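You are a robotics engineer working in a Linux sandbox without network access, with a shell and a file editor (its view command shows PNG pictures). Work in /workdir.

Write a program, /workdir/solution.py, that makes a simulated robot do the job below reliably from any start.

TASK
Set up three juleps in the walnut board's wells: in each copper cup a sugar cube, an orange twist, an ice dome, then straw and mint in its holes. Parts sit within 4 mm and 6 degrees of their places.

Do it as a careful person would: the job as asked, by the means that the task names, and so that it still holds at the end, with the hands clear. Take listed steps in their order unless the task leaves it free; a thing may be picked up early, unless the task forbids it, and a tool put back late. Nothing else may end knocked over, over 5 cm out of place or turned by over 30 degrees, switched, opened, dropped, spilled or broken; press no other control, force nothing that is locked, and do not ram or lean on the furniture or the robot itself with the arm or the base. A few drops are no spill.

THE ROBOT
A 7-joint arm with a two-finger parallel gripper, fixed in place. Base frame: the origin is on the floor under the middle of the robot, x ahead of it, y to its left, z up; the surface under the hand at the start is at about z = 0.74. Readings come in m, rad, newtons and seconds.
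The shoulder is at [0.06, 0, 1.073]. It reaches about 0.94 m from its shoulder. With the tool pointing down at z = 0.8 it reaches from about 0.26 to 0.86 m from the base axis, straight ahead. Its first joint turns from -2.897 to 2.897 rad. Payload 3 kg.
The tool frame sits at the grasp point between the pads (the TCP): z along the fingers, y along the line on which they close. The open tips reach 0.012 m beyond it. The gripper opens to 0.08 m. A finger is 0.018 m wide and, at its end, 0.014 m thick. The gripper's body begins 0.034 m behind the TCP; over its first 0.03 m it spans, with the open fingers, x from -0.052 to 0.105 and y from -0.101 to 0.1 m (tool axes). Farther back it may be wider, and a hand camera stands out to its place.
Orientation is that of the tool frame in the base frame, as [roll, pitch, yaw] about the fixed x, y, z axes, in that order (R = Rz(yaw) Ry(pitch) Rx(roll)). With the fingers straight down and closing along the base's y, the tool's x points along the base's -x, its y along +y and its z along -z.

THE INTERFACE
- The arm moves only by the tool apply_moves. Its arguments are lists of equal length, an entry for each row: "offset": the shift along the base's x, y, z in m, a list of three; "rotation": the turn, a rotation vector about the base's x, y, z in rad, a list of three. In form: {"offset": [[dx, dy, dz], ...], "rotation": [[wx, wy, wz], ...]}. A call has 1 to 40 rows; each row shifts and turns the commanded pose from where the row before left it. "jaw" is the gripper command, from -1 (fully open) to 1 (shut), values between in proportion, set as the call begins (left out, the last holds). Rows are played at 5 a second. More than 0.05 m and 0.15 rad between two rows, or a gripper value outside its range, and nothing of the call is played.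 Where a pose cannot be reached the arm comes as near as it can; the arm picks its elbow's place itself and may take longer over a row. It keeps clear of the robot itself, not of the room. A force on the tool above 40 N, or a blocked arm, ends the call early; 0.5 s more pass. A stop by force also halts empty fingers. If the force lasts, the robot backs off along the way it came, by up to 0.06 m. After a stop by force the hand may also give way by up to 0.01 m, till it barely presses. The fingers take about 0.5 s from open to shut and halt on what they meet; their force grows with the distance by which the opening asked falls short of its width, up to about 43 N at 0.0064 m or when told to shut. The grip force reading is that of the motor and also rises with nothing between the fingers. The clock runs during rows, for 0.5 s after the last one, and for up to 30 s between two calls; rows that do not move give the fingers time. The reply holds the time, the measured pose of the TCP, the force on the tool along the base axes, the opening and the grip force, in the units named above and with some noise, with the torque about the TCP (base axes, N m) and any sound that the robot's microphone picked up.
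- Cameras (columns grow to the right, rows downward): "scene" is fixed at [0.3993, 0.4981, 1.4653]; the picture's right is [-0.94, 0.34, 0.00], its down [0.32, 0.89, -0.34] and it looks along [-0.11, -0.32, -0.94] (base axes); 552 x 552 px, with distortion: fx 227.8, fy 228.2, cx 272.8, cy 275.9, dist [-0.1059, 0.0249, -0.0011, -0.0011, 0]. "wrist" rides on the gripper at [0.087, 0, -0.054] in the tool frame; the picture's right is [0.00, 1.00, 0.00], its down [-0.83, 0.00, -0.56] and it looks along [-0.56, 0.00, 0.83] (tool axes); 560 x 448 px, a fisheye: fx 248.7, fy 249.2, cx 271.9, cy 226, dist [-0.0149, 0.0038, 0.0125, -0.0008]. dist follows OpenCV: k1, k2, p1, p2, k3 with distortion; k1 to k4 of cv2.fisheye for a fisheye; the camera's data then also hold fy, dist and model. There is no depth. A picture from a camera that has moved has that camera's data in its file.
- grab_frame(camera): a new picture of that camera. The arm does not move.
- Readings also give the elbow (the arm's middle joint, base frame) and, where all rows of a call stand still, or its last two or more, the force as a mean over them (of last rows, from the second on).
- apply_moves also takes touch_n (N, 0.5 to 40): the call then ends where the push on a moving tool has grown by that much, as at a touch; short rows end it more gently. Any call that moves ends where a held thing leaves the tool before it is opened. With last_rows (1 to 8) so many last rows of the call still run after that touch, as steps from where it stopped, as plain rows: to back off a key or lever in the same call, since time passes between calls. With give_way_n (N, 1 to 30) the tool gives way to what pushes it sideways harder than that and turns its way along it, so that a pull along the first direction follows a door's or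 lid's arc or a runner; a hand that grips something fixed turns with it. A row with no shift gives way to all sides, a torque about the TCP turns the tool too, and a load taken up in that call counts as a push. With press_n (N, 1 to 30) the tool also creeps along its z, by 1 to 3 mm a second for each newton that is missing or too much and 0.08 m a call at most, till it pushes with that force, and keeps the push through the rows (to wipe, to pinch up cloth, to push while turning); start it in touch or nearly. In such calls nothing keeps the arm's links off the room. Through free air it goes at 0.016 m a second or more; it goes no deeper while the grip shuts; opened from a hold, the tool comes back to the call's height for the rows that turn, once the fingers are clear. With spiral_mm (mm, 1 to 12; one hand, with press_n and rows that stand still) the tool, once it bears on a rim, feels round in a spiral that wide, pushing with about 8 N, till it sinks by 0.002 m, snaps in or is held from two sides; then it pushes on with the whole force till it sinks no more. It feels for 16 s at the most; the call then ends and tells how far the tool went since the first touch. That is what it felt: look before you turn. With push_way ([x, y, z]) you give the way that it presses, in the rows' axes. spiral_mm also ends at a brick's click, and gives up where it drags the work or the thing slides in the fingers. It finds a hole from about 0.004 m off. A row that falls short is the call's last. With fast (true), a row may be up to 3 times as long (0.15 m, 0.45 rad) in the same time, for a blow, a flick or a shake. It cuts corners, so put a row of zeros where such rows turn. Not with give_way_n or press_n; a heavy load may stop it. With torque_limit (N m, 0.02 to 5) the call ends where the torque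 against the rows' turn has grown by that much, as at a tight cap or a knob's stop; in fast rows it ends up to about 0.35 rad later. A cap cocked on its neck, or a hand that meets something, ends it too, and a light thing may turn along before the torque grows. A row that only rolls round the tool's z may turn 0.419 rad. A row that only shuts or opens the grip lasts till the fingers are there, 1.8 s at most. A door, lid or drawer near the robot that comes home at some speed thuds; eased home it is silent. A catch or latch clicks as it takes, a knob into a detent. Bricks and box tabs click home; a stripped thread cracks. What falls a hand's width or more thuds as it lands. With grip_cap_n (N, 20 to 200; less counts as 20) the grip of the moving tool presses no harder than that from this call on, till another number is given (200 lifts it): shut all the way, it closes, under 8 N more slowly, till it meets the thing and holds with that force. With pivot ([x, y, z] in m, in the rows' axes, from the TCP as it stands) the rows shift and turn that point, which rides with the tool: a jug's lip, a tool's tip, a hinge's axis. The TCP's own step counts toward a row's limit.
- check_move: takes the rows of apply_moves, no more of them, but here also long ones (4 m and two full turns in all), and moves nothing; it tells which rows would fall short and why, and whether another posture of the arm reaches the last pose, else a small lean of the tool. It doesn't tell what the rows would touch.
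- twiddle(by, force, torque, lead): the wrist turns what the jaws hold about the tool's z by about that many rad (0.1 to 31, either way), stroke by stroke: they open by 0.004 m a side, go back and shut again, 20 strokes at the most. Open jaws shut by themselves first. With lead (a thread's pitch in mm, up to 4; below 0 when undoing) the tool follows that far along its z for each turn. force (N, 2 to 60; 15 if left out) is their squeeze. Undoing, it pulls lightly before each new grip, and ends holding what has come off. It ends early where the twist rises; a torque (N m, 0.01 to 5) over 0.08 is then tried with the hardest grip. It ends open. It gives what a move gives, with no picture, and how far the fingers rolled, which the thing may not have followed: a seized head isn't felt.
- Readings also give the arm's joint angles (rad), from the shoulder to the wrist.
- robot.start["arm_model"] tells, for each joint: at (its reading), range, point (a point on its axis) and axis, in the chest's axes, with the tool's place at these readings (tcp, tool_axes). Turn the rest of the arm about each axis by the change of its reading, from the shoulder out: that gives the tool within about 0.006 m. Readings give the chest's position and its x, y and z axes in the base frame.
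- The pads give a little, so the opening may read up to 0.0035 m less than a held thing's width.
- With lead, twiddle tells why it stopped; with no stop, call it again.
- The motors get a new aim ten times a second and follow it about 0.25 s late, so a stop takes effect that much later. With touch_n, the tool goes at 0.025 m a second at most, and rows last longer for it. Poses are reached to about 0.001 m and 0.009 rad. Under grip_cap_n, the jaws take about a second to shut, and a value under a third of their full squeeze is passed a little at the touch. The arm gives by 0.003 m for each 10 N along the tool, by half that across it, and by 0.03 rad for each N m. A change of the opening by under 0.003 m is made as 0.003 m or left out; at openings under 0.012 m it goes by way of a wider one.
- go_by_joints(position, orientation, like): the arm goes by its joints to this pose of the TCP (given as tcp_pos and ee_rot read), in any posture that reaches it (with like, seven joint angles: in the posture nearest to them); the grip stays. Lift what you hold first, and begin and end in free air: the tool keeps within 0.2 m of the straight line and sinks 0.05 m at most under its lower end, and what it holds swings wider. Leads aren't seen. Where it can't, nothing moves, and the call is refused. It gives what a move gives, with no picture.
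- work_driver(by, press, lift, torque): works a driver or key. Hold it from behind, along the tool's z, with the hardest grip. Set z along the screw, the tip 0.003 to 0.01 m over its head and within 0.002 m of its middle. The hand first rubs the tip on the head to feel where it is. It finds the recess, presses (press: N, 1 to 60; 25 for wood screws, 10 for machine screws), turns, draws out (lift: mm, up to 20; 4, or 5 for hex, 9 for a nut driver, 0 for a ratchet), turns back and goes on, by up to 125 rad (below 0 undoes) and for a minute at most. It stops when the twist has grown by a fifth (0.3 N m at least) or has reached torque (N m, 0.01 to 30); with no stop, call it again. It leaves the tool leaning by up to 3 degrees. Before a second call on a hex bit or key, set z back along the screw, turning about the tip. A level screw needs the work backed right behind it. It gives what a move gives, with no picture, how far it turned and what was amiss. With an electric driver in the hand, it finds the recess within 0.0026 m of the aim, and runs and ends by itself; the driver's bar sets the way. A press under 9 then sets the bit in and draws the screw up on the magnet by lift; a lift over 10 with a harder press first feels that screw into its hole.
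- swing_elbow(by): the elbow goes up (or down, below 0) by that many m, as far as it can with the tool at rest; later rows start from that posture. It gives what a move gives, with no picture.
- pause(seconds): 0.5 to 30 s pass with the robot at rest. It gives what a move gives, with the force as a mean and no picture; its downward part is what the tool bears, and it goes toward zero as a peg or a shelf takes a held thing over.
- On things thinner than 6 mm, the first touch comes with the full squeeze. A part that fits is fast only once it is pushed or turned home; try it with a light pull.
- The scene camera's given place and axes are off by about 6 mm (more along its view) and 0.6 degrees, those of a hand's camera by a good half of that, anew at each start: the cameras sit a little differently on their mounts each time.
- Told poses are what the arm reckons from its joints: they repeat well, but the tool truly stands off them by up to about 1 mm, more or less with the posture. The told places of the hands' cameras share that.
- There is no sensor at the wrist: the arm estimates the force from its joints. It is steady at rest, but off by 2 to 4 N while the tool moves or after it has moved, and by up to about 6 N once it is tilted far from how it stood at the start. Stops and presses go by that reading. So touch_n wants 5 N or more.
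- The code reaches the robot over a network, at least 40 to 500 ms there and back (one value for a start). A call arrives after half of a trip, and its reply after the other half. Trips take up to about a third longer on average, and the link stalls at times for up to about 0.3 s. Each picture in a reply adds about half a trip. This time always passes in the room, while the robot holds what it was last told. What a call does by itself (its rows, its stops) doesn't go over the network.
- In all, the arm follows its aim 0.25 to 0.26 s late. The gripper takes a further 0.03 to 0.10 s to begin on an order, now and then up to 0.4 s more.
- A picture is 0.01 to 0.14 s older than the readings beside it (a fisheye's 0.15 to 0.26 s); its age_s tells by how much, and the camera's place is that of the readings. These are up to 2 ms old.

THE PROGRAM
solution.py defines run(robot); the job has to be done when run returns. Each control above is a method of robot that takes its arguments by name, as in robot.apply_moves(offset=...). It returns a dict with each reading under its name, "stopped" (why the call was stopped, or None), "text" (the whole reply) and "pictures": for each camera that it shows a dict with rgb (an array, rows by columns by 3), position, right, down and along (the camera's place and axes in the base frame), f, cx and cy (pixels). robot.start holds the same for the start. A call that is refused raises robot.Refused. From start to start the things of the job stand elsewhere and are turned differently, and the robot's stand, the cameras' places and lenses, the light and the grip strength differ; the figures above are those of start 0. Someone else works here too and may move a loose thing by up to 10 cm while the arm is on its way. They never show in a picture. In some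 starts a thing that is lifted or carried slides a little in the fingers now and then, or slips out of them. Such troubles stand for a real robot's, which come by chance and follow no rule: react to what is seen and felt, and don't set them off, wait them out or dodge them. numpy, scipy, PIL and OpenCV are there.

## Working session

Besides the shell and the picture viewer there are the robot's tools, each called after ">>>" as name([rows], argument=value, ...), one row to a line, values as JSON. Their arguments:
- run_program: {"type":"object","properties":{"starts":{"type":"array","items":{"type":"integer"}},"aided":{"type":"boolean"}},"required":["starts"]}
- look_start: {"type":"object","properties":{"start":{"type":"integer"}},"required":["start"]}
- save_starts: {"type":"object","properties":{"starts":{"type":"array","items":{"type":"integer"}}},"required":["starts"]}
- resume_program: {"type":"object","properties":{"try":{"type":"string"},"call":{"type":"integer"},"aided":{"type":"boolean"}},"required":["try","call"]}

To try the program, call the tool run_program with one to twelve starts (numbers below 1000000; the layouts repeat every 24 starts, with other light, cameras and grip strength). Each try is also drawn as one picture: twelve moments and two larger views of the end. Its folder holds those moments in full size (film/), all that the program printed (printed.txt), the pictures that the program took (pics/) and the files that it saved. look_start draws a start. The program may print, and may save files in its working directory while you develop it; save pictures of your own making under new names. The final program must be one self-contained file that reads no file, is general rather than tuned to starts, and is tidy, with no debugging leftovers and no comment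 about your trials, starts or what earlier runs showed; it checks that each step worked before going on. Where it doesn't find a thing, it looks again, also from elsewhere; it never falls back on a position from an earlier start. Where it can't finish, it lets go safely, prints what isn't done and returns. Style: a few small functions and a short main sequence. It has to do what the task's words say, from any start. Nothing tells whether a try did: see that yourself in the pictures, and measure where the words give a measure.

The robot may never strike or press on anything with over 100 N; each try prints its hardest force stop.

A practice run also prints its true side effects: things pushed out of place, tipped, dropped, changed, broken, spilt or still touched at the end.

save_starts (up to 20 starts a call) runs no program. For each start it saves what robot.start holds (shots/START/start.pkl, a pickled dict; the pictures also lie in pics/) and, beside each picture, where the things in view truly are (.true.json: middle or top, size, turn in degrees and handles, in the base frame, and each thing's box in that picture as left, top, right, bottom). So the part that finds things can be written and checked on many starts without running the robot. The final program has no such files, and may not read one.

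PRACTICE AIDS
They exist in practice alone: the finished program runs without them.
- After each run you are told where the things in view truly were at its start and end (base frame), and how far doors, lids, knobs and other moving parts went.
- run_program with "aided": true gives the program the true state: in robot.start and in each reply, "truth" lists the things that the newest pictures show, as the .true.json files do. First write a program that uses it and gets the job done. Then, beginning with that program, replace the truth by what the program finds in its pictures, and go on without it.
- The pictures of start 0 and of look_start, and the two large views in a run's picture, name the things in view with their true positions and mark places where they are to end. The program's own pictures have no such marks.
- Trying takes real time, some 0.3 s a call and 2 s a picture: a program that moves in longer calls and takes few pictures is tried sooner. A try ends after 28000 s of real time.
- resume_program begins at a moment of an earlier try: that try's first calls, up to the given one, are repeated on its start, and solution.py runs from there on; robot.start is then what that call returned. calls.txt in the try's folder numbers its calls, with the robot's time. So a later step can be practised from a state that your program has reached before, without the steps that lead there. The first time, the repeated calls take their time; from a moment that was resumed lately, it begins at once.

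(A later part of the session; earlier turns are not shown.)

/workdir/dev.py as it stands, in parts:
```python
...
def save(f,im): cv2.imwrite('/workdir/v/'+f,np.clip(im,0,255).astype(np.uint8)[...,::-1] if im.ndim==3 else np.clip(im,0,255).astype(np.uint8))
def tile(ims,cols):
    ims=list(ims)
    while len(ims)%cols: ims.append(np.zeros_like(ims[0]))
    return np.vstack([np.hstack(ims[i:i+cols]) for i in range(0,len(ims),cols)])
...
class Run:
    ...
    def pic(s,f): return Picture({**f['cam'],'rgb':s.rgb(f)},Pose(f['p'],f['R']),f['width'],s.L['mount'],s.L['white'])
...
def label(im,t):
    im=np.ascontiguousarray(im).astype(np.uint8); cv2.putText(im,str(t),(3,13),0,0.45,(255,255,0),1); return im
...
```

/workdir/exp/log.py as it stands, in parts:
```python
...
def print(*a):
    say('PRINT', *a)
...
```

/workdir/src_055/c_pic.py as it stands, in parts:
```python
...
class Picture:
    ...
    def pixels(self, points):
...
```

```bash
cd /workdir && cat src/f_stick.py src/f_peek.py; cat dev.py; cat lr.sh lg.sh
```

```text
# ------------------------------------------------------------------ finding straws and stalks

def leaf(picture):
    return ramp(np.minimum(-1.5 * picture.red - 0.6 * picture.blue, -0.9 * picture.blue + 0.05), 0.08, 0.32)


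def soot(picture):
    return ramp(picture.light, -0.5, -1.15) * ramp(picture.red, 0.3, 0.15)


def thin(layer):
    """What is left of a layer without its broad patches."""
    return cv2.morphologyEx(layer, cv2.MORPH_TOPHAT, cv2.getStructuringElement(cv2.MORPH_ELLIPSE, (19, 19)))


def agreed_points(pictures, layers, middle, reach):
    """Points in the room on which the marked pixels of several pictures agree."""
    rng, cloud, levels = np.random.default_rng(0), [], COUNTER + np.arange(0.001, 0.14, 0.002)
    wide = [cv2.dilate(layer, np.ones((2, 2))) for layer in layers]
    for picture, layer in zip(pictures, layers):
        smooth = cv2.GaussianBlur(layer, (0, 0), 1.5)
        crest = (smooth >= cv2.dilate(smooth, np.ones((1, 3)))) | (smooth >= cv2.dilate(smooth, np.ones((3, 1))))
        pixels = np.argwhere(crest & (layer > 0.5) & (picture.free > 0))[:, ::-1]
        if len(pixels):
            ground = picture.on_level(pixels, COUNTER + 0.03)
            pixels = pixels[np.maximum(np.abs(ground - middle)[:, :2].max(1) - reach,
                                       np.linalg.norm(ground - picture.place, axis=1) - 0.5) < 0.03]
        if len(pixels):
            pixels = rng.permutation(pixels)[:700]
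            rays = picture.rays(pixels)[:, None]
            points = picture.place + rays * (levels[:, None] - picture.place[2]) / rays[..., 2:]
            others = [k for k, other in enumerate(pictures) if other is not picture]
            support = blend([pictures[k] for k in others], [wide[k] for k in others], points)
            cloud.append(points[np.arange(len(points)), support.argmax(1)][support.max(1) > 0.45])
    return np.vstack(cloud + [np.zeros((0, 3))])


def straight_runs(cloud, most=8):
    """Stretches of a stick's length that a cloud covers well, as their middle and direction."""
    rng, runs, cloud = np.random.default_rng(0), [], thinned(cloud, 0.002)
    while len(cloud) > 10 and len(runs) < most:
        best = (0, None)
        for a in cloud[rng.integers(len(cloud), size=150)]:
            near = cloud[np.linalg.norm(cloud - a, axis=1) < 0.1] - a
            ways = unit(rng.permutation(near[np.linalg.norm(near, axis=1) > 0.03])[:30])
            along = ways @ near.T
            close = (near ** 2).sum(1) - along ** 2 < 0.0025 ** 2
            for k in np.argsort(-close.sum(1))[:6]:
                covered = len(np.unique(np.round(along[k, close[k]] / 0.004)))
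                if covered > best[0]:
                    best = (covered, near[close[k]] + a)
        if best[0] < 9:
            break
        middle = best[1].mean(0)
        way = np.linalg.svd(best[1] - middle, full_matrices=False)[2][0]
        runs.append((middle, way))
        along = (cloud - middle) @ way
        cloud = cloud[(np.linalg.norm(cloud - middle - np.outer(along, way), axis=1) > 0.007) | (abs(along) > 0.1)]
    return runs


def fit_line(pictures, layers, start, end, radius):
    """Fits a stretch of a stick to the stripes that it makes in the pictures; tells the share that was met."""
    share = 0.0
    for reach in (0.005, 0.003):
        way, steps = unit(end - start), np.linspace(0, 1, 24)[:, None]
        points, span, marks = start + steps * (end - start), np.arange(-40, 41) * (reach + 2 * radius) / 40, []
        stripe = np.where(np.abs(span) < radius, 1.0, -1.0)[np.abs(span) < 2 * radius]
        for picture, layer in zip(pictures, layers):
            across = unit(np.cross(way, points - picture.place))
            pixels, weight = picture.view_of(points[:, None] + span[:, None] * across[:, None])
            slant = np.linalg.norm(np.cross(way, unit(points - picture.place)), axis=1)
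            match = ndimage.correlate1d(picture.at(layer, pixels), 2 * stripe / len(stripe), mode="nearest")
            match[:, np.abs(span) > reach] = -1.0
            crest = np.maximum(match - 0.7 * match.max(1, keepdims=True), 0.0) + 1e-9
            spot = points + across * (crest @ span / crest.sum(1))[:, None]
            normal = unit(np.cross(way, spot - picture.place))
            marks.append(np.c_[steps, normal, (normal * spot).sum(1), weight.min(1) * slant ** 2, match.max(1)])
        marks = np.vstack(marks)
        step, normal, level = marks[:, :1], marks[:, 1:4], marks[:, 4]
        weight, clear = marks[:, 5] / (marks[:, 5].max() + 1e-9), ramp(marks[:, 6], 0.15, 0.45)
        rows = np.c_[(1 - step) * normal, step * normal]
        ends = prior = np.r_[start, end]
        for _ in range(8):
            gap = (rows @ ends - level) / 0.0006
            trust = weight * clear / (1 + gap ** 2)
            ends = prior + np.linalg.solve((rows.T * trust) @ rows + 0.01 * np.eye(6), (rows.T * trust) @ (level - rows @ prior))
        start, end = ends[:3], ends[3:]
        share = (weight * clear * (np.abs(gap) < 2)).sum() / (weight.sum() + 1e-9)
    return start, end, share


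def line_end(pictures, layers, guess, way, reach):
    """Where a stripe that runs along way stops, near the guess, and how sharply."""
    span = np.arange(-reach, reach, 0.0004)
    profile = blend(pictures, layers, guess + np.outer(span, way))
    drop = -ndimage.gaussian_filter1d(profile, 5.0, order=1, mode="nearest")
    return guess + span[drop.argmax()] * way, drop.max() * 12.5


def fit_mint(pictures, middle, way):
    """The stalk whose stem runs through middle."""
    layers, span = [leaf(p) for p in pictures], np.arange(-0.11, 0.11, 0.002)
    line = middle + np.outer(span, way)
    green = [ramp(-1.5 * p.red - 0.6 * p.blue, 0.12, 0.3) for p in pictures]
    bulk = ndimage.gaussian_filter1d(blend(pictures, green, line[:, None] + ring_round(way, 0.007)).mean(1), 2.5)
    core, options = blend(pictures, layers, line), []
    for side in (1, -1):
        behind = side * (span[:, None] - span)
        stem = (behind > 0.015) & (behind < CROWN)
        score = np.minimum(bulk, 0.6) + 0.2 * bulk + (stem * (core - bulk)).sum(1) / 47
        options.append((score.max(), side, score.argmax()))
    _, side, at = max(options)
    low, high, share = fit_line(pictures, layers, line[at] - 0.1 * side * way, line[at] - 0.022 * side * way, STEM_RADIUS)
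    way = unit(high - low)
    foot, sharp = line_end(pictures, layers, low - 0.011 * way, -way, 0.008)
    if sharp < 0.3:
        foot = low + (0.1 - CROWN) * way
    grounded = min(foot[2], (foot + CROWN * way)[2] - 0.012) < COUNTER + 0.03
    return Part(MINT, foot, bearing(way), way, quality=share * (bulk[at] > 0.3) * grounded)


def find_mint(pictures, middle, reach):
    cloud = agreed_points(pictures, [thin(leaf(p)) for p in pictures], middle, reach + 0.06)
    return sure([fit_mint(pictures, *run) for run in straight_runs(cloud)], 0.42)


def fit_straw(pictures, middle, way):
    """The straw that runs through middle, measured from its upper end."""
    layers, way = [soot(p) for p in pictures], way * np.sign(way[2] + 1e-9)
    low, high, _ = fit_line(pictures, layers, middle - 0.025 * way, middle + 0.025 * way, STRAW_RADIUS)
    way = unit(high - low)
    line = (low + high) / 2 + np.outer(np.arange(-0.02, 0.11, 0.002), way)
    stripe = blend(pictures, layers, line) - blend(pictures, layers, line[:, None] + ring_round(way, 0.009)).mean(1)
    top = line[np.argmax(np.cumsum(stripe - 0.25))]
    low, high, share = fit_line(pictures, layers, top - 0.08 * way, top - 0.008 * way, STRAW_RADIUS)
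    way = unit(high - low)
    top, _ = line_end(pictures, layers, high + 0.008 * way, way, 0.012)
    foot = top - STICK * way
    if way[2] > 0.95 and abs(foot[2] - COUNTER - 0.012) < 0.014:
        return Part(STRAW, foot + (COUNTER + 0.006 - foot[2]) * way, way=way, quality=share)
    return Part(STRAW, foot, way=way, quality=0.0)


def find_straws(pictures, middle, reach):
    cloud = agreed_points(pictures, [thin(soot(p)) for p in pictures], middle, reach)
    return sure([fit_straw(pictures, *run) for run in straight_runs(cloud[cloud[:, 2] > COUNTER + 0.04], 12)], 0.6)


def stain(kind, picture):
    return leaf(picture) if kind is MINT else soot(picture)


def fit_planted(kind, pictures, seat):
    """The straw or stalk that stands in a dome's hole."""
    layers = [stain(kind, picture) for picture in pictures]
    rises = np.linspace(0.006, 0.034 if kind is MINT else 0.062, 8)[:, None]
    trials = np.stack(np.meshgrid(*[np.linspace(-1, 1, count) for count in (7, 7, 1, 13, 13, 1)]), -1).reshape(-1, 1, 6)
    lines = seat + HOLE_DEPTH * UP + trials[..., :3] * [0.0045, 0.0045, 0] + rises * (UP + trials[..., 3:] * [0.16, 0.16, 0])
    line = lines[blend(pictures, [cv2.GaussianBlur(layer, (0, 0), 2) for layer in layers], lines).mean(1).argmax()]
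    low, high, share = fit_line(pictures, layers, line[0], line[-1], kind.outline[0][1])
    way = unit(high - low)
    return Part(kind, low + way * (seat[2] - low[2]) / way[2], way=way, quality=share)


def fit_held(picture, kind, pose):
    """The straw or stalk that hangs from the fingers about at this pose, measured by its free end."""
    layers, radius = [stain(kind, picture)], kind.outline[0][1]
    length = pose.inverse()(picture.tool.p)[2]
    low, high, share = fit_line([picture], layers, pose(0.008 * UP), pose((length - 0.03) * UP), radius)
    way = unit(high - low)
    end, sharp = line_end([picture], layers, low - 0.008 * way, -way, 0.025)
    lens = picture.place + radius * unit(np.cross(way, np.cross(end - picture.place, way)))
    top, ray = high + 0.03 * way - lens, unit(end - picture.place)
    foot = lens + ray * (ray @ top + np.sqrt(max((ray @ top) ** 2 - top @ top + length ** 2, 0.0)))
    return hung(kind, pose, foot, lens + top, share * (sharp > 0.3))


def still_shows(picture, part):
    """Tells whether a picture from just over a part shows it where it is thought to be."""
    kind = part.kind
    if kind in (STRAW, MINT):
        line = part.pose(np.outer(np.linspace(0.06, 0.115, 12), UP))
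        return blend([picture], [cv2.dilate(stain(kind, picture), np.ones((7, 7)))], line).mean() > 0.5
    if part.way[2] < 0.9:
        return True
    seen, least = {CUP: lambda: (fit_cup([picture], part.pose(CUP_HEIGHT * UP)), 0.55),
                   DOME: lambda: (fit_dome([picture], part.pose(HOLE_HEIGHT * UP), part.yaw), 0.6),
                   CUBE: lambda: (fit_cube([picture], part.pose(CUBE_SIDE * UP)), 0.6),
                   TWIST: lambda: (fit_twist([picture], part.pose(TWIST_TOP * UP)), 0.35)}[kind]()
    return seen.quality > least and apart(seen.foot, part.foot) < 0.004


FINDERS = {BOARD.name: find_boards, CUP.name: find_cups, CUBE.name: find_cubes, TWIST.name: find_twists,
           DOME.name: find_domes, STRAW.name: find_straws, MINT.name: find_mint}


def find(kind, pictures, middle, reach, **where):
    """The things of a kind that the pictures show within reach of a place, the best seen first."""
    return [part for part in FINDERS[kind.name](pictures, middle, reach, **where) if apart(part.middle, middle) < reach]


# ------------------------------------------------------------------ looking into a cup

# Places and directions on a cup's floor are complex numbers. An edge model lists places, heights and normals.

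def cube_edges():
    points, normals = rectangle(CUBE_SIDE / 2, CUBE_SIDE / 2, 0.001)
    return points @ [1, 1j, 0], np.full(len(points), CUBE_SIDE), normals @ [1, 1j, 0]


def twist_edges(roll=0.0):
    """The edges of the coiled peel that show from above, when it has rolled this far round its axis."""
    radius, pitch, band, first, last = 0.0072, 0.00925, 0.0074, -0.1, 12.1

    def along(angle):
        return pitch * (angle - (first + last) / 2) / (2 * np.pi)

    rim, flat, across = np.arange(first, last, 0.14), np.arange(-1, 6) * np.pi - roll, np.linspace(-0.35, 0.35, 6) * band
    lines = np.r_[first, last, flat[(flat > first + 0.3) & (flat < last - 0.3)]]
    rim = rim[np.abs(np.sin(rim + roll)) > 0.55]
    angle = np.r_[rim, rim, np.repeat(lines, len(across))]
    x = along(angle) + np.r_[np.repeat([-band / 2, band / 2], len(rim)), np.tile(across, len(lines))]
    normals = np.r_[np.tile(radius * np.sin(rim + roll) + 0.5j * pitch / np.pi, 2), np.full(len(lines) * len(across), 1j)]
    above = np.arange(3)[:, None] * 2 * np.pi + (-angle - roll) % (2 * np.pi) - roll
    hidden = ((above > first) & (above < last) & (np.abs(along(above) - x) < band / 2 + 0.001)).any(0)
    shown = ~hidden | (np.sin(angle + roll) > -0.15)
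    return ((x + 1j * radius * np.cos(angle + roll))[shown], radius * (1 + np.sin(angle + roll))[shown],
            (normals / np.abs(normals))[shown])


class Peek:
    """A cup's floor as one picture shows it: the edges on it with their doubled angles, and how grey it is."""

    def __init__(self, picture, floor):
        self.grid, self.lens = Grid(np.zeros(2), 0.033, 0.0003), floor.inverse()(picture.place)
        pixels = picture.pixels(floor(self.grid.points(0.0)))
        tones = cv2.remap(np.float32(picture.rgb), pixels, None, cv2.INTER_CUBIC) @ [[1, 6, 0], [1, -6, -6], [1, 0, 6]]
        dx, dy = (ndimage.gaussian_filter(tones, (1.1, 1.1, 0), order=order) for order in ((0, 1, 0), (1, 0, 0)))
        edges = ((dx + 1j * dy) ** 2).sum(2)
        edges /= ndimage.gaussian_filter(np.abs(edges), 5) + 2 * np.median(np.abs(edges)) + 1e-6
        grey = ramp(ndimage.gaussian_filter(picture.at(picture.red, pixels), 2), 0.3, 0.05)
        self.layers = np.float32(np.dstack([edges.real, edges.imag, grey]))

    def at(self, places, heights):
        lens = complex(*self.lens[:2])
        seen = lens + (places - lens) * self.lens[2] / (self.lens[2] - heights)
        return Picture.at(self.layers, self.grid.cells(np.stack([seen.real, seen.imag], -1)))

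    def score(self, model, places, yaws, grey):
        """How well an edge model fits at these places and yaws, with a weight for being greyer than what is round it."""
        points, heights, normals = model
        turned = np.exp(1j * yaws)[:, None]
        found, wanted = self.at(places[:, None] + turned * points, heights), (turned * normals) ** 2
        inner, outer = (self.at(places[:, None] + turned * points[::4] * scale, heights[::4])[..., 2].mean(1)
                        for scale in (0.65, 1.3))
        return (np.sqrt(np.maximum(found[..., 0] * wanted.real + found[..., 1] * wanted.imag, 0.0)).mean(1)
                + grey * (inner - 0.5 * outer - 1))


def match(peeks, model, grey):
    """The best score of an edge model on a cup's floor, with its place and yaw."""
    steps, around = np.arange(-0.018, 0.0181, 0.001), np.array(list(product((-1, 0, 1), repeat=3)))
    places, yaws = (grid.ravel() for grid in np.meshgrid(steps + 1j * steps[:, None], np.arange(-7, 8) * 0.12))
    inside = np.abs(places[:, None] + np.exp(1j * yaws)[:, None] * model[0][::5]).max(1) < CUP_INSIDE + 0.003
    places, yaws = places[inside], yaws[inside]
    for step in (0.5, 0.3, 0.2, 0.12, 0.07, 0.0):
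        scores = np.mean([peek.score(model, places, yaws, grey) for peek in peeks], axis=0)
        top = np.argsort(-scores)[:int(60 * step) + 1]
        places = (places[top, None] + 0.001 * step * (around @ [1, 1j, 0])).ravel()
        yaws = (yaws[top, None] + 0.1 * step * around[:, 2]).ravel()
    return scores.max(), places[0], yaws[0]


def fit_in_cup(kind, pictures, floor):
    """The cube or twist that lies on a cup's floor."""
    model, grey = (cube_edges(), 0.5) if kind is CUBE else (twist_edges(), 0.0)
    score, place, yaw = match([Peek(picture, floor) for picture in pictures], model, grey)
    return Part(kind, floor([place.real, place.imag, 0.0]), bearing(floor.R[:, 0]) + yaw, quality=score)
import glob,pickle,time,sys
exec(''.join(open(f).read() for f in sorted(glob.glob('/workdir/src/*.py'))))
COUNTER=0.74
def loadset(s,mount=None):
    d=pickle.load(open(f'/workdir/data/s{s}.pkl','rb'))
    if mount is None:
        try: mount=pickle.load(open('/workdir/data/mounts.pkl','rb'))[s]
        except Exception: mount=np.zeros(6)
    white=white_of([v['pic'] for v in d['views']])
    P=[Picture(v['pic'],Pose(v['p'],v['R']),v['width'],mount,white) for v in d['views']]
    return P,d
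def truth(d,name): return [t for t in d['truth'] if name in t['name']]
def save(f,im): cv2.imwrite('/workdir/v/'+f,np.clip(im,0,255).astype(np.uint8)[...,::-1] if im.ndim==3 else np.clip(im,0,255).astype(np.uint8))
def tile(ims,cols):
    ims=list(ims)
    while len(ims)%cols: ims.append(np.zeros_like(ims[0]))
    return np.vstack([np.hstack(ims[i:i+cols]) for i in range(0,len(ims),cols)])
np.set_printoptions(linewidth=170,suppress=True,precision=2)
class Run:
    def __init__(s,name):
        s.dir=glob.glob(f'/workdir/runs/{name}*')[0] if '_' not in name else '/workdir/runs/'+name
        s.L=pickle.load(open(s.dir+'/log.pkl','rb')); s.F=s.L['frames']
        names=sorted(glob.glob(s.dir+'/pics/*_wrist.png'),key=lambda n:int(n.split('/')[-1].split('_')[0]))[1:]
        for f,n in zip(s.F,names): f['file']=n
    def rgb(s,f): return cv2.imread(f['file'])[...,::-1]
    def pic(s,f): return Picture({**f['cam'],'rgb':s.rgb(f)},Pose(f['p'],f['R']),f['width'],s.L['mount'],s.L['white'])
    def sel(s,tag=None,kind=None,well=None): return [f for f in s.F if (tag is None or f['tag']==tag) and (kind is None or f['step'] and kind in f['step'][0]) and (well is None or f['step'] and f['step'][1]==well)]
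def label(im,t):
    im=np.ascontiguousarray(im).astype(np.uint8); cv2.putText(im,str(t),(3,13),0,0.45,(255,255,0),1); return im
NM={'cup':CUP,'cube':CUBE,'twist':TWIST,'dome':DOME,'straw':STRAW,'mint':MINT,'board':BOARD}
def true_part(t):
    k=next((k for n,k in NM.items() if n in t['name'] and 'block' not in t['name']),None)
    if k is None: return None
    return Part(k,np.array(t['centre'])-UP*(k.outline[-1][0]/2 if k.outline else 0.011),np.radians(t['yaw']))
def relief_of(r):
    rel=Relief.__new__(Relief); rel.grid=Grid(r.L['middle'],0.8,0.002); rel.fixed=r.L['fixed']; return rel
import os
def scene(s):
    f=f'/workdir/data/scene{s}.pkl'
    if os.path.exists(f): d=pickle.load(open(f,'rb'))
    else:
        r=Run(sorted(os.path.basename(os.path.dirname(x)) for x in glob.glob(f'/workdir/runs/*_start{s}/log.pkl'))[-1])
        P=[r.pic(f) for f in r.F if not f['step']][-31:]; o,n=r.L['middle'],r.L['far']; mid=o-0.1*heading(n)-0.03*heading(n+np.pi/2)
        parts=[(k.name,f.pose.p,f.pose.R) for k in KINDS for f in find(k,P,mid,0.45)[:3]]
        d=dict(o=o,n=n,parts=parts,points=surfaces(P),plain=plain_marble(P,o),start=r.L['start']); pickle.dump(d,open(f,'wb'))
    parts=[]
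    for name,p,R in d['parts']:
        q=Part([k for k in KINDS if k.name==name][0],p); q.pose=Pose(p,R); parts.append(q)
    return d,parts
ALL=[72,73,74,3,100,101,102,103,104,105,106,107,108,109,110,111,16,17,18,19,20,21,22,23]
def sweep_of(s):
    d,parts=scene(s); r=Run(os.path.basename(d['run'])); r.L['mount']=d['mount']
    return [r.pic(f) for f in r.F if f['tag']=='survey'][-31:]
def ortho(P,mid,far,reach,cell,z=COUNTER+0.01):
    n=int(reach/cell); v,u=np.mgrid[-n:n,-n:n]*cell
    pts=np.float32(at_height(mid,z)+u[...,None]*heading(far-np.pi/2)-v[...,None]*heading(far))
    tot=w=0
    for p in P:
        px,wt=p.view_of(pts); wt=(wt/20)**6
        tot=tot+p.at(np.float32(p.rgb),px)*wt[...,None]; w=w+wt
    return tot/(w[...,None]+1e-20)
#!/bin/bash
# usage: lr.sh run from to  (call numbers)
./lg.sh $1 | awk -v a=$2 -v b=$3 '$1>=a && $1<=b' | grep -v -E "CALL swing|settle|  level " | sed -e 's/ level \[.*//; s/thread_in/thr/; s/measure_load/ml/'
#!/bin/bash
# usage: lg.sh run_dir [from-pattern] [to-pattern]
sed -e 's/stopped in row \([0-9]*\): the force on the tool changed.*as the tool got/touch r\1/; s/; the commanded pose is now the measured one//; s/TRUE vs seat: true-est/T/; s/true-est/t-e/; s/  */ /g; s/\[ /[/g' runs/$1/log.txt | awk '{$2="";print}' | awk '{k=$0; sub(/^[0-9]+ +/,"",k); if(k!=p)print; p=k}' | cut -c1-170
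```

```bash
cd /workdir && ./lr.sh 055_start108 1090 1200 | cut -c1-160; echo ======; ./lr.sh 055_start142 1255 1345 | cut -c1-160; cat runs/055_start108/printed.txt | tail; ls runs/055_start108
```

```text
1104  about [array([381.1, 280.2, 750.4]), array([462.2, 718.8, 749.5]), array([604.5, 577.1, 750.2])]
1104  RAKED [616.8 561.9 750.3]
1104  choose [381.1 280.2 750.4] 0.2 [0. 0. 1.]
1104  choose [462.2 718.8 749.5] 1.3 [-0. 0. 10.]
1104  choose [604.5 577.1 750.2] 3.5 [8.5 0. 1. ]
1111  close t-e [0. -0. -0.8] yaw 0 tilt 83
1122  PRINT trouble: the fingers missed the mint stalk
1122  choose [381.1 280.2 750.4] 0.2 [0. 0. 1.]
1122  choose [462.2 718.8 749.5] 1.3 [-0. 0. 10.]
1122  choose [604. 577. 749.8] 4.6 [0. -0. 14.]
1122  raking [604. 577. 749.8] 0.5 [-49.1 -43.2 0. ]
1138  about [array([381.1, 280.2, 750.4]), array([462.2, 718.8, 749.5]), array([591.8, 558.2, 750.3])]
1138  PRINT trouble: the mint stalk isn't where it was
1138  choose [381.1 280.2 750.4] 0.2 [0. 0. 1.]
1138  choose [462.2 718.8 749.5] 1.3 [-0. 0. 10.]
1138  choose [591.8 558.2 750.3] 5.0 [8.5 0. 10. ]
1138  raking [591.8 558.2 750.3] 0.9 [-82. 20.3 0. ]
1145  close t-e [-0.3 0.7 -1.7] yaw -0 tilt 83
1145  raking [591.3 558.3 750.7] 0.9 [-58.4 -22. 0. ]
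1145  poker [381.1 280.2 750.4] 3.0
1145  poker [462.2 718.8 749.5] inf
1145  poker [591.3 558.3 750.7] inf
1152  close t-e [-0.5 0.8 -0.6] yaw -1 tilt 83
1156  CALL go_by_joints time_s: 1637.8 tcp_pos: [0.3542, 0.3664, 1.0902] ee_rot: [3.14, -0.707, -0.574] contact_force: [0.1,
1156  UNWIND
1166  held rake/fetch off [-0.6 0.3 -0.4] tilt 83/84 yaw -1 w 29.7 f 16.8 level
1168  held rake/ml off [0.4 -0.2 -0.6] tilt 0/0 yaw 0 w 29.7 f 16.4
1168  fit_held q 1.00 moved [-2.4 0.1 2.2] t-e [-0.1 -2.1 0.2] yaw -0 tilt 0
1186  about [array([382. , 278.7, 750. ]), array([462.2, 718.8, 749.5]), array([586.3, 562.5, 749.6])]
1186  RAKED [591.3 558.3 750.7]
1186  choose [382. 278.7 750. ] 0.1 [0. 0. 1.]
1186  choose [462.2 718.8 749.5] 1.3 [-0. 0. 10.]
1186  choose [586.3 562.5 749.6] 3.4 [8.5 0. 1. ]
1193  close t-e [-0.7 0.5 -0.8] yaw 0 tilt 83
======
1256  held thr/ml off [-0.1 0.2 0. ] tilt 1/0 yaw -1 w 28.2 f 19.9
1256  fit_held q 1.00 moved [-1.7 1.3 1.5] t-e [0.9 -0.6 0.1] yaw -1 tilt 1
1260  held thr off [1.1 0.1 -0.4] tilt 1/0 yaw -1 w 28.2 f 19.3
1265  held thr/feel_in off [1. -0.1 -0.9] tilt 1/0 yaw -1 w 28.2 f 19.3
1277  inspect mint stalk 1 T [-2.8 4. -0.2] yaw 1 tilt 8 | seen foot [2.8 -1.8 -0.1] mid [-3.3 4.1 -0.6] yaw -5.1 tilt 7.8 q 1.00
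1277  choose [428.2 137.5 880.6] 0.3 [0. 0. 4.]
1292  held stand_up off [0.2 0.5 0.6] tilt 3/3 yaw 5 w 28.4 f 18.1
1304  inspect mint stalk 1 T [-1.8 0. -0.2] yaw -0 tilt 3 | seen foot [1.7 -0.2 -0.1] mid [-1.9 0.2 -0.2] yaw -5.3 tilt 3.3 q 1.00
1304  FIT mint stalk 0
1304  plan [763. 77.2 748.8] inf
1304  choose [763. 77.2 748.8] 1.1 [-0. 0. 6.5]
1309  CALL go_by_joints time_s: 2041.4 tcp_pos: [0.5224, 0.0834, 1.09] ee_rot: [3.136, -0.15, 2.883] contact_force: [-2.6, 2
1309  UNWIND
1315  close t-e [-0.3 0.2 -0.7] yaw -1 tilt 83
1326  held lay_out/fetch off [1.3 2.4 -0.9] tilt 83/83 yaw 1 w 25.1 f 13.9 level
1337  laid out
1337  plan [400.1 -176.3 750.1] 1.1 tilt 0.75
1344  close t-e [-4.8 -1.6 -1.1] yaw -2 tilt 83
calls.txt
film
film.png
log.pkl
log.txt
pics
printed.txt
solution.py
```

```bash
cd /workdir && ./lr.sh 055_start108 1193 1300 | cut -c1-180; echo ======; ./lr.sh 055_start142 1344 1460 | cut -c1-180; cat > t140.py <<'E'
from dev import *
for n,a,b in (('055_start108',1112,1123),('055_start108',1193,1210),('055_start142',1316,1330)):
    r=Run(n); print(n)
    for i in range(a,b):
        c=r.L['calls'][i]; print(i,c['name'][:5],c['tag'],c['tcp_pos'],c['contact_force'],c['grip_width'],c['finger_force'],c['stopped'],c['sound'])
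E
python3 t140.py | cut -c1-200
```

```text
1193  close t-e [-0.7 0.5 -0.8] yaw 0 tilt 83
1207  held lay_out/fetch off [-0.6 0.4 0.7] tilt 83/83 yaw 0 w 24.9 f 17.3 level
1218  laid out
1218  choose [382. 278.7 750. ] 0.1 [0. 0. 1.]
1218  choose [462.2 718.8 749.5] 1.3 [-0. 0. 10.]
1218  choose [484. 117.8 749.9] 0.1 [-0. -0. 1.]
1218  plan [382. 278.7 750. ] 2.9 tilt 0.75
1218  plan [462.2 718.8 749.5] inf
1218  plan [484. 117.8 749.9] 1.2 tilt 0.75
1225  close t-e [-8.3 -3.8 -1.1] yaw -1 tilt 83
1236  held fetch off [6.2 1.7 6.2] tilt 83/82 yaw -1 w 29.4 f 13.5 level
1238  held thr/ml off [6.9 1.4 6.2] tilt 1/0 yaw -1 w 29.4 f 13.9
1238  fit_held q 1.00 moved [-2. 1.1 1.8] t-e [-0.8 -2. -9.2] yaw -1 tilt 1
1242  held thr off [7.7 0.4 4.8] tilt 2/0 yaw -1 w 29.4 f 13.4
1247  held thr/feel_in off [8.1 0.8 5.3] tilt 2/0 yaw -1 w 29.4 f 13.7
1261  inspect mint stalk 2 T [2.7 -0.3 -8.2] yaw -1 tilt 9 | seen foot [-2.1 -2.3 0.8] mid [3.1 3. 0.3] yaw 2.9 tilt 6.9 q 0.89
1261  choose [423.6 404. 881.6] 0.5 [0. 0. 4.]
1276  held stand_up off [-0.4 -1.9 8.9] tilt 3/3 yaw -4 w 29.1 f 14.3
1288  inspect mint stalk 2 T [-1.3 -3.3 -8.2] yaw -0 tilt 7 | seen foot [-3.1 2.8 0.8] mid [2.6 -2.4 0.3] yaw 2.9 tilt 7.1 q 0.93
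1288  choose [419.2 400.8 881.5] 0.4 [0. -0. 4.]
======
1344  close t-e [-4.8 -1.6 -1.1] yaw -2 tilt 83
1358  held fetch off [3.7 2.5 3.2] tilt 83/83 yaw 0 w 27.9 f 12.8 level
1360  held thr/ml off [3.3 2.6 4. ] tilt 2/0 yaw 0 w 27.9 f 13.2
1360  fit_held q 1.00 moved [0.2 0.2 -0.2] t-e [1.3 -2.4 -5.2] yaw 0 tilt 2
1364  held thr off [2.8 3. 3.7] tilt 2/0 yaw -0 w 27.9 f 13.1
1368  held thr/feel_in off [3.1 2.5 3.9] tilt 2/0 yaw -0 w 27.9 f 13.5
1383  inspect mint stalk 0 T [3.9 -4.8 -5.2] yaw 1 tilt 5 | seen foot [-1.8 3.4 0.2] mid [3.7 -2.2 -0.3] yaw -5.1 tilt 7.3 q 0.98
1383  choose [347.3 145. 881. ] 1.9 [0. 0. 4.]
1399  held stand_up off [0.9 1. 5. ] tilt 4/3 yaw 6 w 28.2 f 16.6
1411  inspect mint stalk 0 T [-1.1 -1.8 -4.2] yaw 2 tilt 5 | seen foot [0.8 -1.4 0.2] mid [-2.2 -0.8 0.1] yaw -5.3 tilt 2.8 q 1.00
1411  FIT again mint stalk 2
1420  inspect mint stalk 2 T [-88.6 14.8 -0.2] yaw -0 tilt 3 | seen foot [1.2 0.1 -0.3] mid [-2.4 -0. -0.4] yaw -5.3 tilt 3.3 q 1.00
1420  FIT again mint stalk 1
1430  CALL go_by_joints time_s: 2253.8 tcp_pos: [0.5025, 0.1583, 1.0896] ee_rot: [3.141, 0.295, -0.953] contact_force: [-1.6
1430  UNWIND
1434  inspect mint stalk 1 T [-1.8 0. -0.2] yaw -0 tilt 3 | seen foot [1.6 -0.2 -0.1] mid [-2. 0. -0.2] yaw -5.3 tilt 3.3 q 1.00
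1434  FIT again mint stalk 0
1438  CALL go_by_joints time_s: 2275.0 tcp_pos: [0.4763, 0.2188, 1.0896] ee_rot: [-3.142, 0.3, 2.187] contact_force: [0.9, 2
1438  UNWIND
1445  CALL go_by_joints time_s: 2292.1 tcp_pos: [0.4778, 0.2163, 1.0898] ee_rot: [3.14, 0.298, -0.953] contact_force: [-0.2,
1445  UNWIND
1449  inspect mint stalk 0 T [-1.1 -1.8 -4.2] yaw 2 tilt 5 | seen foot [1.1 -1.2 0.2] mid [-2. -0.5 0.1] yaw -5.3 tilt 3.0 q 1.00
1453  END real 2363
055_start108
1112 apply lay_out/fetch [0.646, 0.5538, 0.7979] [-2.7, -2.1, -2.5] 0.0399 0.1 None None
1113 swing lay_out/fetch [0.6461, 0.5538, 0.7982] [-2.5, -2.3, -2.5] 0.0399 0.1 None None
1114 apply lay_out/fetch [0.6461, 0.5538, 0.798] [-2.6, -2.2, -2.5] 0.0399 0.0 None None
1115 apply lay_out/fetch/frame [0.6461, 0.5538, 0.798] [-2.5, -2.2, -2.4] 0.0399 0.0 None None
1116 grab_ lay_out/fetch/frame None None None None None None
1117 apply lay_out/fetch/take [0.6509, 0.5595, 0.7587] [-1.0, -1.5, -1.3] 0.0399 0.1 None None
1118 apply lay_out/fetch/take/grip [0.6507, 0.5595, 0.7585] [-1.1, -1.7, -1.6] 0.0207 0.1 None None
1119 apply lay_out/fetch/take/grip [0.6507, 0.5595, 0.7586] [-1.2, -1.6, -1.6] 0.0207 0.1 None None
1120 apply lay_out/fetch/take [0.6507, 0.5595, 0.7586] [-1.0, -1.6, -1.7] 0.0387 0.0 None None
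1121 apply lay_out/fetch/take [0.6457, 0.5536, 0.7981] [-1.5, -1.7, -3.5] 0.0387 0.1 None None
1122 apply rake/look_closely [0.6457, 0.5536, 0.7981] [-1.6, -1.9, -3.7] 0.0498 0.1 None None
055_start108
1193 apply lay_out/fetch [0.5356, 0.4744, 0.884] [-1.5, -0.8, 0.0] 0.0381 0.0 None None
1194 apply lay_out/fetch [0.6318, 0.5522, 0.7982] [-1.8, -2.6, -1.8] 0.0381 0.0 None None
1195 swing lay_out/fetch [0.6319, 0.552, 0.7983] [-2.8, -2.2, -2.7] 0.0381 0.1 None None
1196 apply lay_out/fetch [0.6319, 0.5521, 0.7984] [-2.8, -2.2, -2.8] 0.0381 0.1 None None
1197 apply lay_out/fetch/frame [0.6319, 0.5521, 0.7983] [-2.8, -2.1, -2.7] 0.0381 0.1 None None
1198 grab_ lay_out/fetch/frame None None None None None None
1199 apply lay_out/fetch/take [0.6345, 0.5562, 0.7584] [-0.3, -2.8, -0.2] 0.0381 0.0 None None
1200 apply lay_out/fetch/take/grip [0.6346, 0.5563, 0.7586] [-0.5, -2.9, 0.1] 0.0267 18.3 None None
1201 apply lay_out/fetch/take/grip [0.6345, 0.5563, 0.7586] [-0.5, -2.8, 0.0] 0.0255 16.6 None None
1202 apply lay_out/fetch/take/grip/frame [0.6346, 0.5563, 0.7586] [-0.6, -2.8, 0.0] 0.0249 17.5 None None
1203 grab_ lay_out/fetch/take/grip/frame None None None None None None
1204 apply lay_out/fetch [0.6342, 0.5571, 0.8089] [-1.0, -2.3, -2.7] 0.0249 17.3 None None
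1205 apply lay_out/fetch/frame [0.6344, 0.5569, 0.8086] [-1.0, -2.5, -2.8] 0.0249 17.3 None None
1206 grab_ lay_out/fetch/frame None None None None None None
1207 apply lay_out/set_down [0.5154, 0.1451, 0.7999] [-1.3, -0.7, -1.0] 0.0246 17.1 None None
1208 apply lay_out/set_down [0.5164, 0.1451, 0.7599] [-0.8, -1.8, 0.1] 0.0246 16.6 None None
1209 apply lay_out/set_down [0.5161, 0.145, 0.7594] [-0.6, -1.7, 0.3] 0.0276 0.1 None None
055_start142
1316 apply lay_out/fetch [0.7796, 0.0388, 0.8014] [-0.2, 2.4, -1.3] 0.0387 0.1 None None
1317 grab_ lay_out/fetch/frame None None None None None None
1318 apply lay_out/fetch/take [0.7845, 0.0374, 0.7614] [0.3, 0.4, -0.4] 0.0387 0.0 None None
1319 apply lay_out/fetch/take/grip [0.7844, 0.0371, 0.7614] [-0.3, 1.3, -0.6] 0.0268 15.9 None None
1320 apply lay_out/fetch/take/grip [0.7844, 0.0371, 0.7614] [-0.2, 1.4, -0.6] 0.0257 17.4 None None
1321 apply lay_out/fetch/take/grip/frame [0.7844, 0.0371, 0.7614] [-0.3, 1.6, -0.6] 0.0257 16.3 None None
1322 grab_ lay_out/fetch/take/grip/frame None None None None None None
1323 apply lay_out/fetch [0.7844, 0.0373, 0.8109] [-0.8, 2.6, -1.6] 0.0249 18.1 None None
1324 apply lay_out/fetch/frame [0.7845, 0.0373, 0.8112] [-0.9, 2.6, -1.2] 0.0251 13.9 None None
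1325 grab_ lay_out/fetch/frame None None None None None None
1326 apply lay_out/set_down [0.4382, -0.1546, 0.8012] [-0.5, 2.3, -1.1] 0.0251 13.8 None None
1327 apply lay_out/set_down [0.4386, -0.1551, 0.7614] [1.4, 0.2, -0.7] 0.0251 13.8 None None
1328 apply lay_out/set_down [0.4385, -0.155, 0.7613] [1.2, 0.4, -0.7] 0.0282 0.0 None None
1329 apply lay_out/set_down [0.4385, -0.155, 0.7614] [1.2, 0.5, -0.7] 0.0392 0.0 None None
```

```bash
cd /workdir && cat > t141.py <<'E'
from dev import *
ims=[]
for n,a,b in (('055_start108',1190,1240),('055_start142',1312,1362)):
    r=Run(n); print(n)
    for f in r.F:
        if a<=f['call']<=b:
            ms=[t for t in f['truth'] if 'mint stalk' in t['name']]
            if not ms: continue
            t=min(ms,key=lambda t:np.linalg.norm(np.array(t['centre'])-f['p']))
            print(f['call'],f['tag'],{k:v for k,v in t.items() if k not in('name',)})
            p=r.pic(f); c=p.pixels(np.array(t['centre'])).astype(int)
            im=cv2.getRectSubPix(np.ascontiguousarray(p.rgb),(240,240),(float(c[0]),float(c[1])))
            ims.append(label(im,f['call']))
save('a.png',tile(ims,6))
E
python3 t141.py | cut -c1-260
```

```text
055_start108
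1191 lay_out/fetch/look_closely {'centre': [0.585, 0.563, 0.749], 'size': [0.033, 0.031, 0.124], 'yaw': 74.0, 'tilt': 83, 'foot_top_z': [0.726, 0.772]}
1193 lay_out/fetch/look_closely {'centre': [0.585, 0.563, 0.749], 'size': [0.033, 0.031, 0.124], 'yaw': 74.0, 'tilt': 83, 'foot_top_z': [0.726, 0.772]}
1199 lay_out/fetch {'centre': [0.585, 0.563, 0.749], 'size': [0.033, 0.031, 0.124], 'yaw': 74.0, 'tilt': 83, 'foot_top_z': [0.726, 0.772]}
1204 lay_out/fetch/take/grip {'centre': [0.585, 0.563, 0.75], 'size': [0.033, 0.031, 0.124], 'yaw': 74.0, 'tilt': 83, 'foot_top_z': [0.727, 0.773]}
1207 lay_out/fetch {'centre': [0.585, 0.564, 0.799], 'size': [0.033, 0.031, 0.124], 'yaw': 74.0, 'tilt': 83, 'foot_top_z': [0.776, 0.822]}
1214 lay_out {'centre': [0.476, 0.114, 0.749], 'size': [0.033, 0.031, 0.124], 'yaw': 120.0, 'tilt': 83, 'foot_top_z': [0.726, 0.772]}
1216 lay_out {'centre': [0.476, 0.114, 0.749], 'size': [0.033, 0.031, 0.124], 'yaw': 120.0, 'tilt': 83, 'foot_top_z': [0.726, 0.772]}
1218 lay_out {'centre': [0.382, 0.279, 0.749], 'size': [0.033, 0.031, 0.124], 'yaw': -123.0, 'tilt': 83, 'foot_top_z': [0.726, 0.772]}
1221 fetch/look_closely {'centre': [0.476, 0.114, 0.749], 'size': [0.033, 0.031, 0.124], 'yaw': 120.0, 'tilt': 83, 'foot_top_z': [0.726, 0.772]}
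1223 fetch/look_closely {'centre': [0.476, 0.114, 0.749], 'size': [0.033, 0.031, 0.124], 'yaw': 120.0, 'tilt': 83, 'foot_top_z': [0.726, 0.772]}
1225 fetch/look_closely {'centre': [0.476, 0.114, 0.749], 'size': [0.033, 0.031, 0.124], 'yaw': 120.0, 'tilt': 83, 'foot_top_z': [0.726, 0.772]}
1228 fetch {'centre': [0.476, 0.114, 0.749], 'size': [0.033, 0.031, 0.124], 'yaw': 120.0, 'tilt': 83, 'foot_top_z': [0.726, 0.772]}
1233 fetch/take/grip {'centre': [0.476, 0.114, 0.749], 'size': [0.033, 0.031, 0.124], 'yaw': 120.0, 'tilt': 83, 'foot_top_z': [0.726, 0.773]}
1236 fetch {'centre': [0.476, 0.114, 0.799], 'size': [0.033, 0.031, 0.124], 'yaw': 120.0, 'tilt': 83, 'foot_top_z': [0.776, 0.823]}
1238 thread_in/measure_load {'centre': [0.419, 0.403, 0.993], 'size': [0.033, 0.031, 0.124], 'yaw': 176.0, 'tilt': 1, 'foot_top_z': [0.931, 1.056]}
055_start142
1313 lay_out/fetch/look_closely {'centre': [0.762, 0.078, 0.749], 'size': [0.033, 0.031, 0.124], 'yaw': 29.0, 'tilt': 83, 'foot_top_z': [0.726, 0.772]}
1315 lay_out/fetch/look_closely {'centre': [0.762, 0.078, 0.749], 'size': [0.033, 0.031, 0.124], 'yaw': 29.0, 'tilt': 83, 'foot_top_z': [0.726, 0.772]}
1318 lay_out/fetch {'centre': [0.762, 0.078, 0.749], 'size': [0.033, 0.031, 0.124], 'yaw': 29.0, 'tilt': 83, 'foot_top_z': [0.726, 0.772]}
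1323 lay_out/fetch/take/grip {'centre': [0.762, 0.08, 0.75], 'size': [0.033, 0.031, 0.124], 'yaw': 29.0, 'tilt': 83, 'foot_top_z': [0.727, 0.773]}
1326 lay_out/fetch {'centre': [0.762, 0.081, 0.8], 'size': [0.033, 0.031, 0.124], 'yaw': 29.0, 'tilt': 83, 'foot_top_z': [0.777, 0.823]}
1333 lay_out {'centre': [0.395, -0.178, 0.749], 'size': [0.033, 0.031, 0.124], 'yaw': 120.0, 'tilt': 83, 'foot_top_z': [0.726, 0.772]}
1335 lay_out {'centre': [0.395, -0.178, 0.749], 'size': [0.033, 0.031, 0.124], 'yaw': 120.0, 'tilt': 83, 'foot_top_z': [0.726, 0.772]}
1337 lay_out {'centre': [0.395, -0.178, 0.749], 'size': [0.033, 0.031, 0.124], 'yaw': 120.0, 'tilt': 83, 'foot_top_z': [0.726, 0.772]}
1340 fetch/look_closely {'centre': [0.395, -0.178, 0.749], 'size': [0.033, 0.031, 0.124], 'yaw': 120.0, 'tilt': 83, 'foot_top_z': [0.726, 0.772]}
1342 fetch/look_closely {'centre': [0.395, -0.178, 0.749], 'size': [0.033, 0.031, 0.124], 'yaw': 120.0, 'tilt': 83, 'foot_top_z': [0.726, 0.772]}
1344 fetch/look_closely {'centre': [0.395, -0.178, 0.749], 'size': [0.033, 0.031, 0.124], 'yaw': 120.0, 'tilt': 83, 'foot_top_z': [0.726, 0.772]}
1350 fetch {'centre': [0.395, -0.178, 0.749], 'size': [0.033, 0.031, 0.124], 'yaw': 120.0, 'tilt': 83, 'foot_top_z': [0.726, 0.772]}
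1355 fetch/take/grip {'centre': [0.394, -0.177, 0.75], 'size': [0.033, 0.031, 0.124], 'yaw': 120.0, 'tilt': 83, 'foot_top_z': [0.726, 0.773]}
1358 fetch {'centre': [0.394, -0.177, 0.8], 'size': [0.033, 0.031, 0.124], 'yaw': 120.0, 'tilt': 83, 'foot_top_z': [0.777, 0.823]}
1360 thread_in/measure_load {'centre': [0.345, 0.146, 0.996], 'size': [0.033, 0.031, 0.124], 'yaw': -54.0, 'tilt': 2, 'foot_top_z': [0.934, 1.059]}
```

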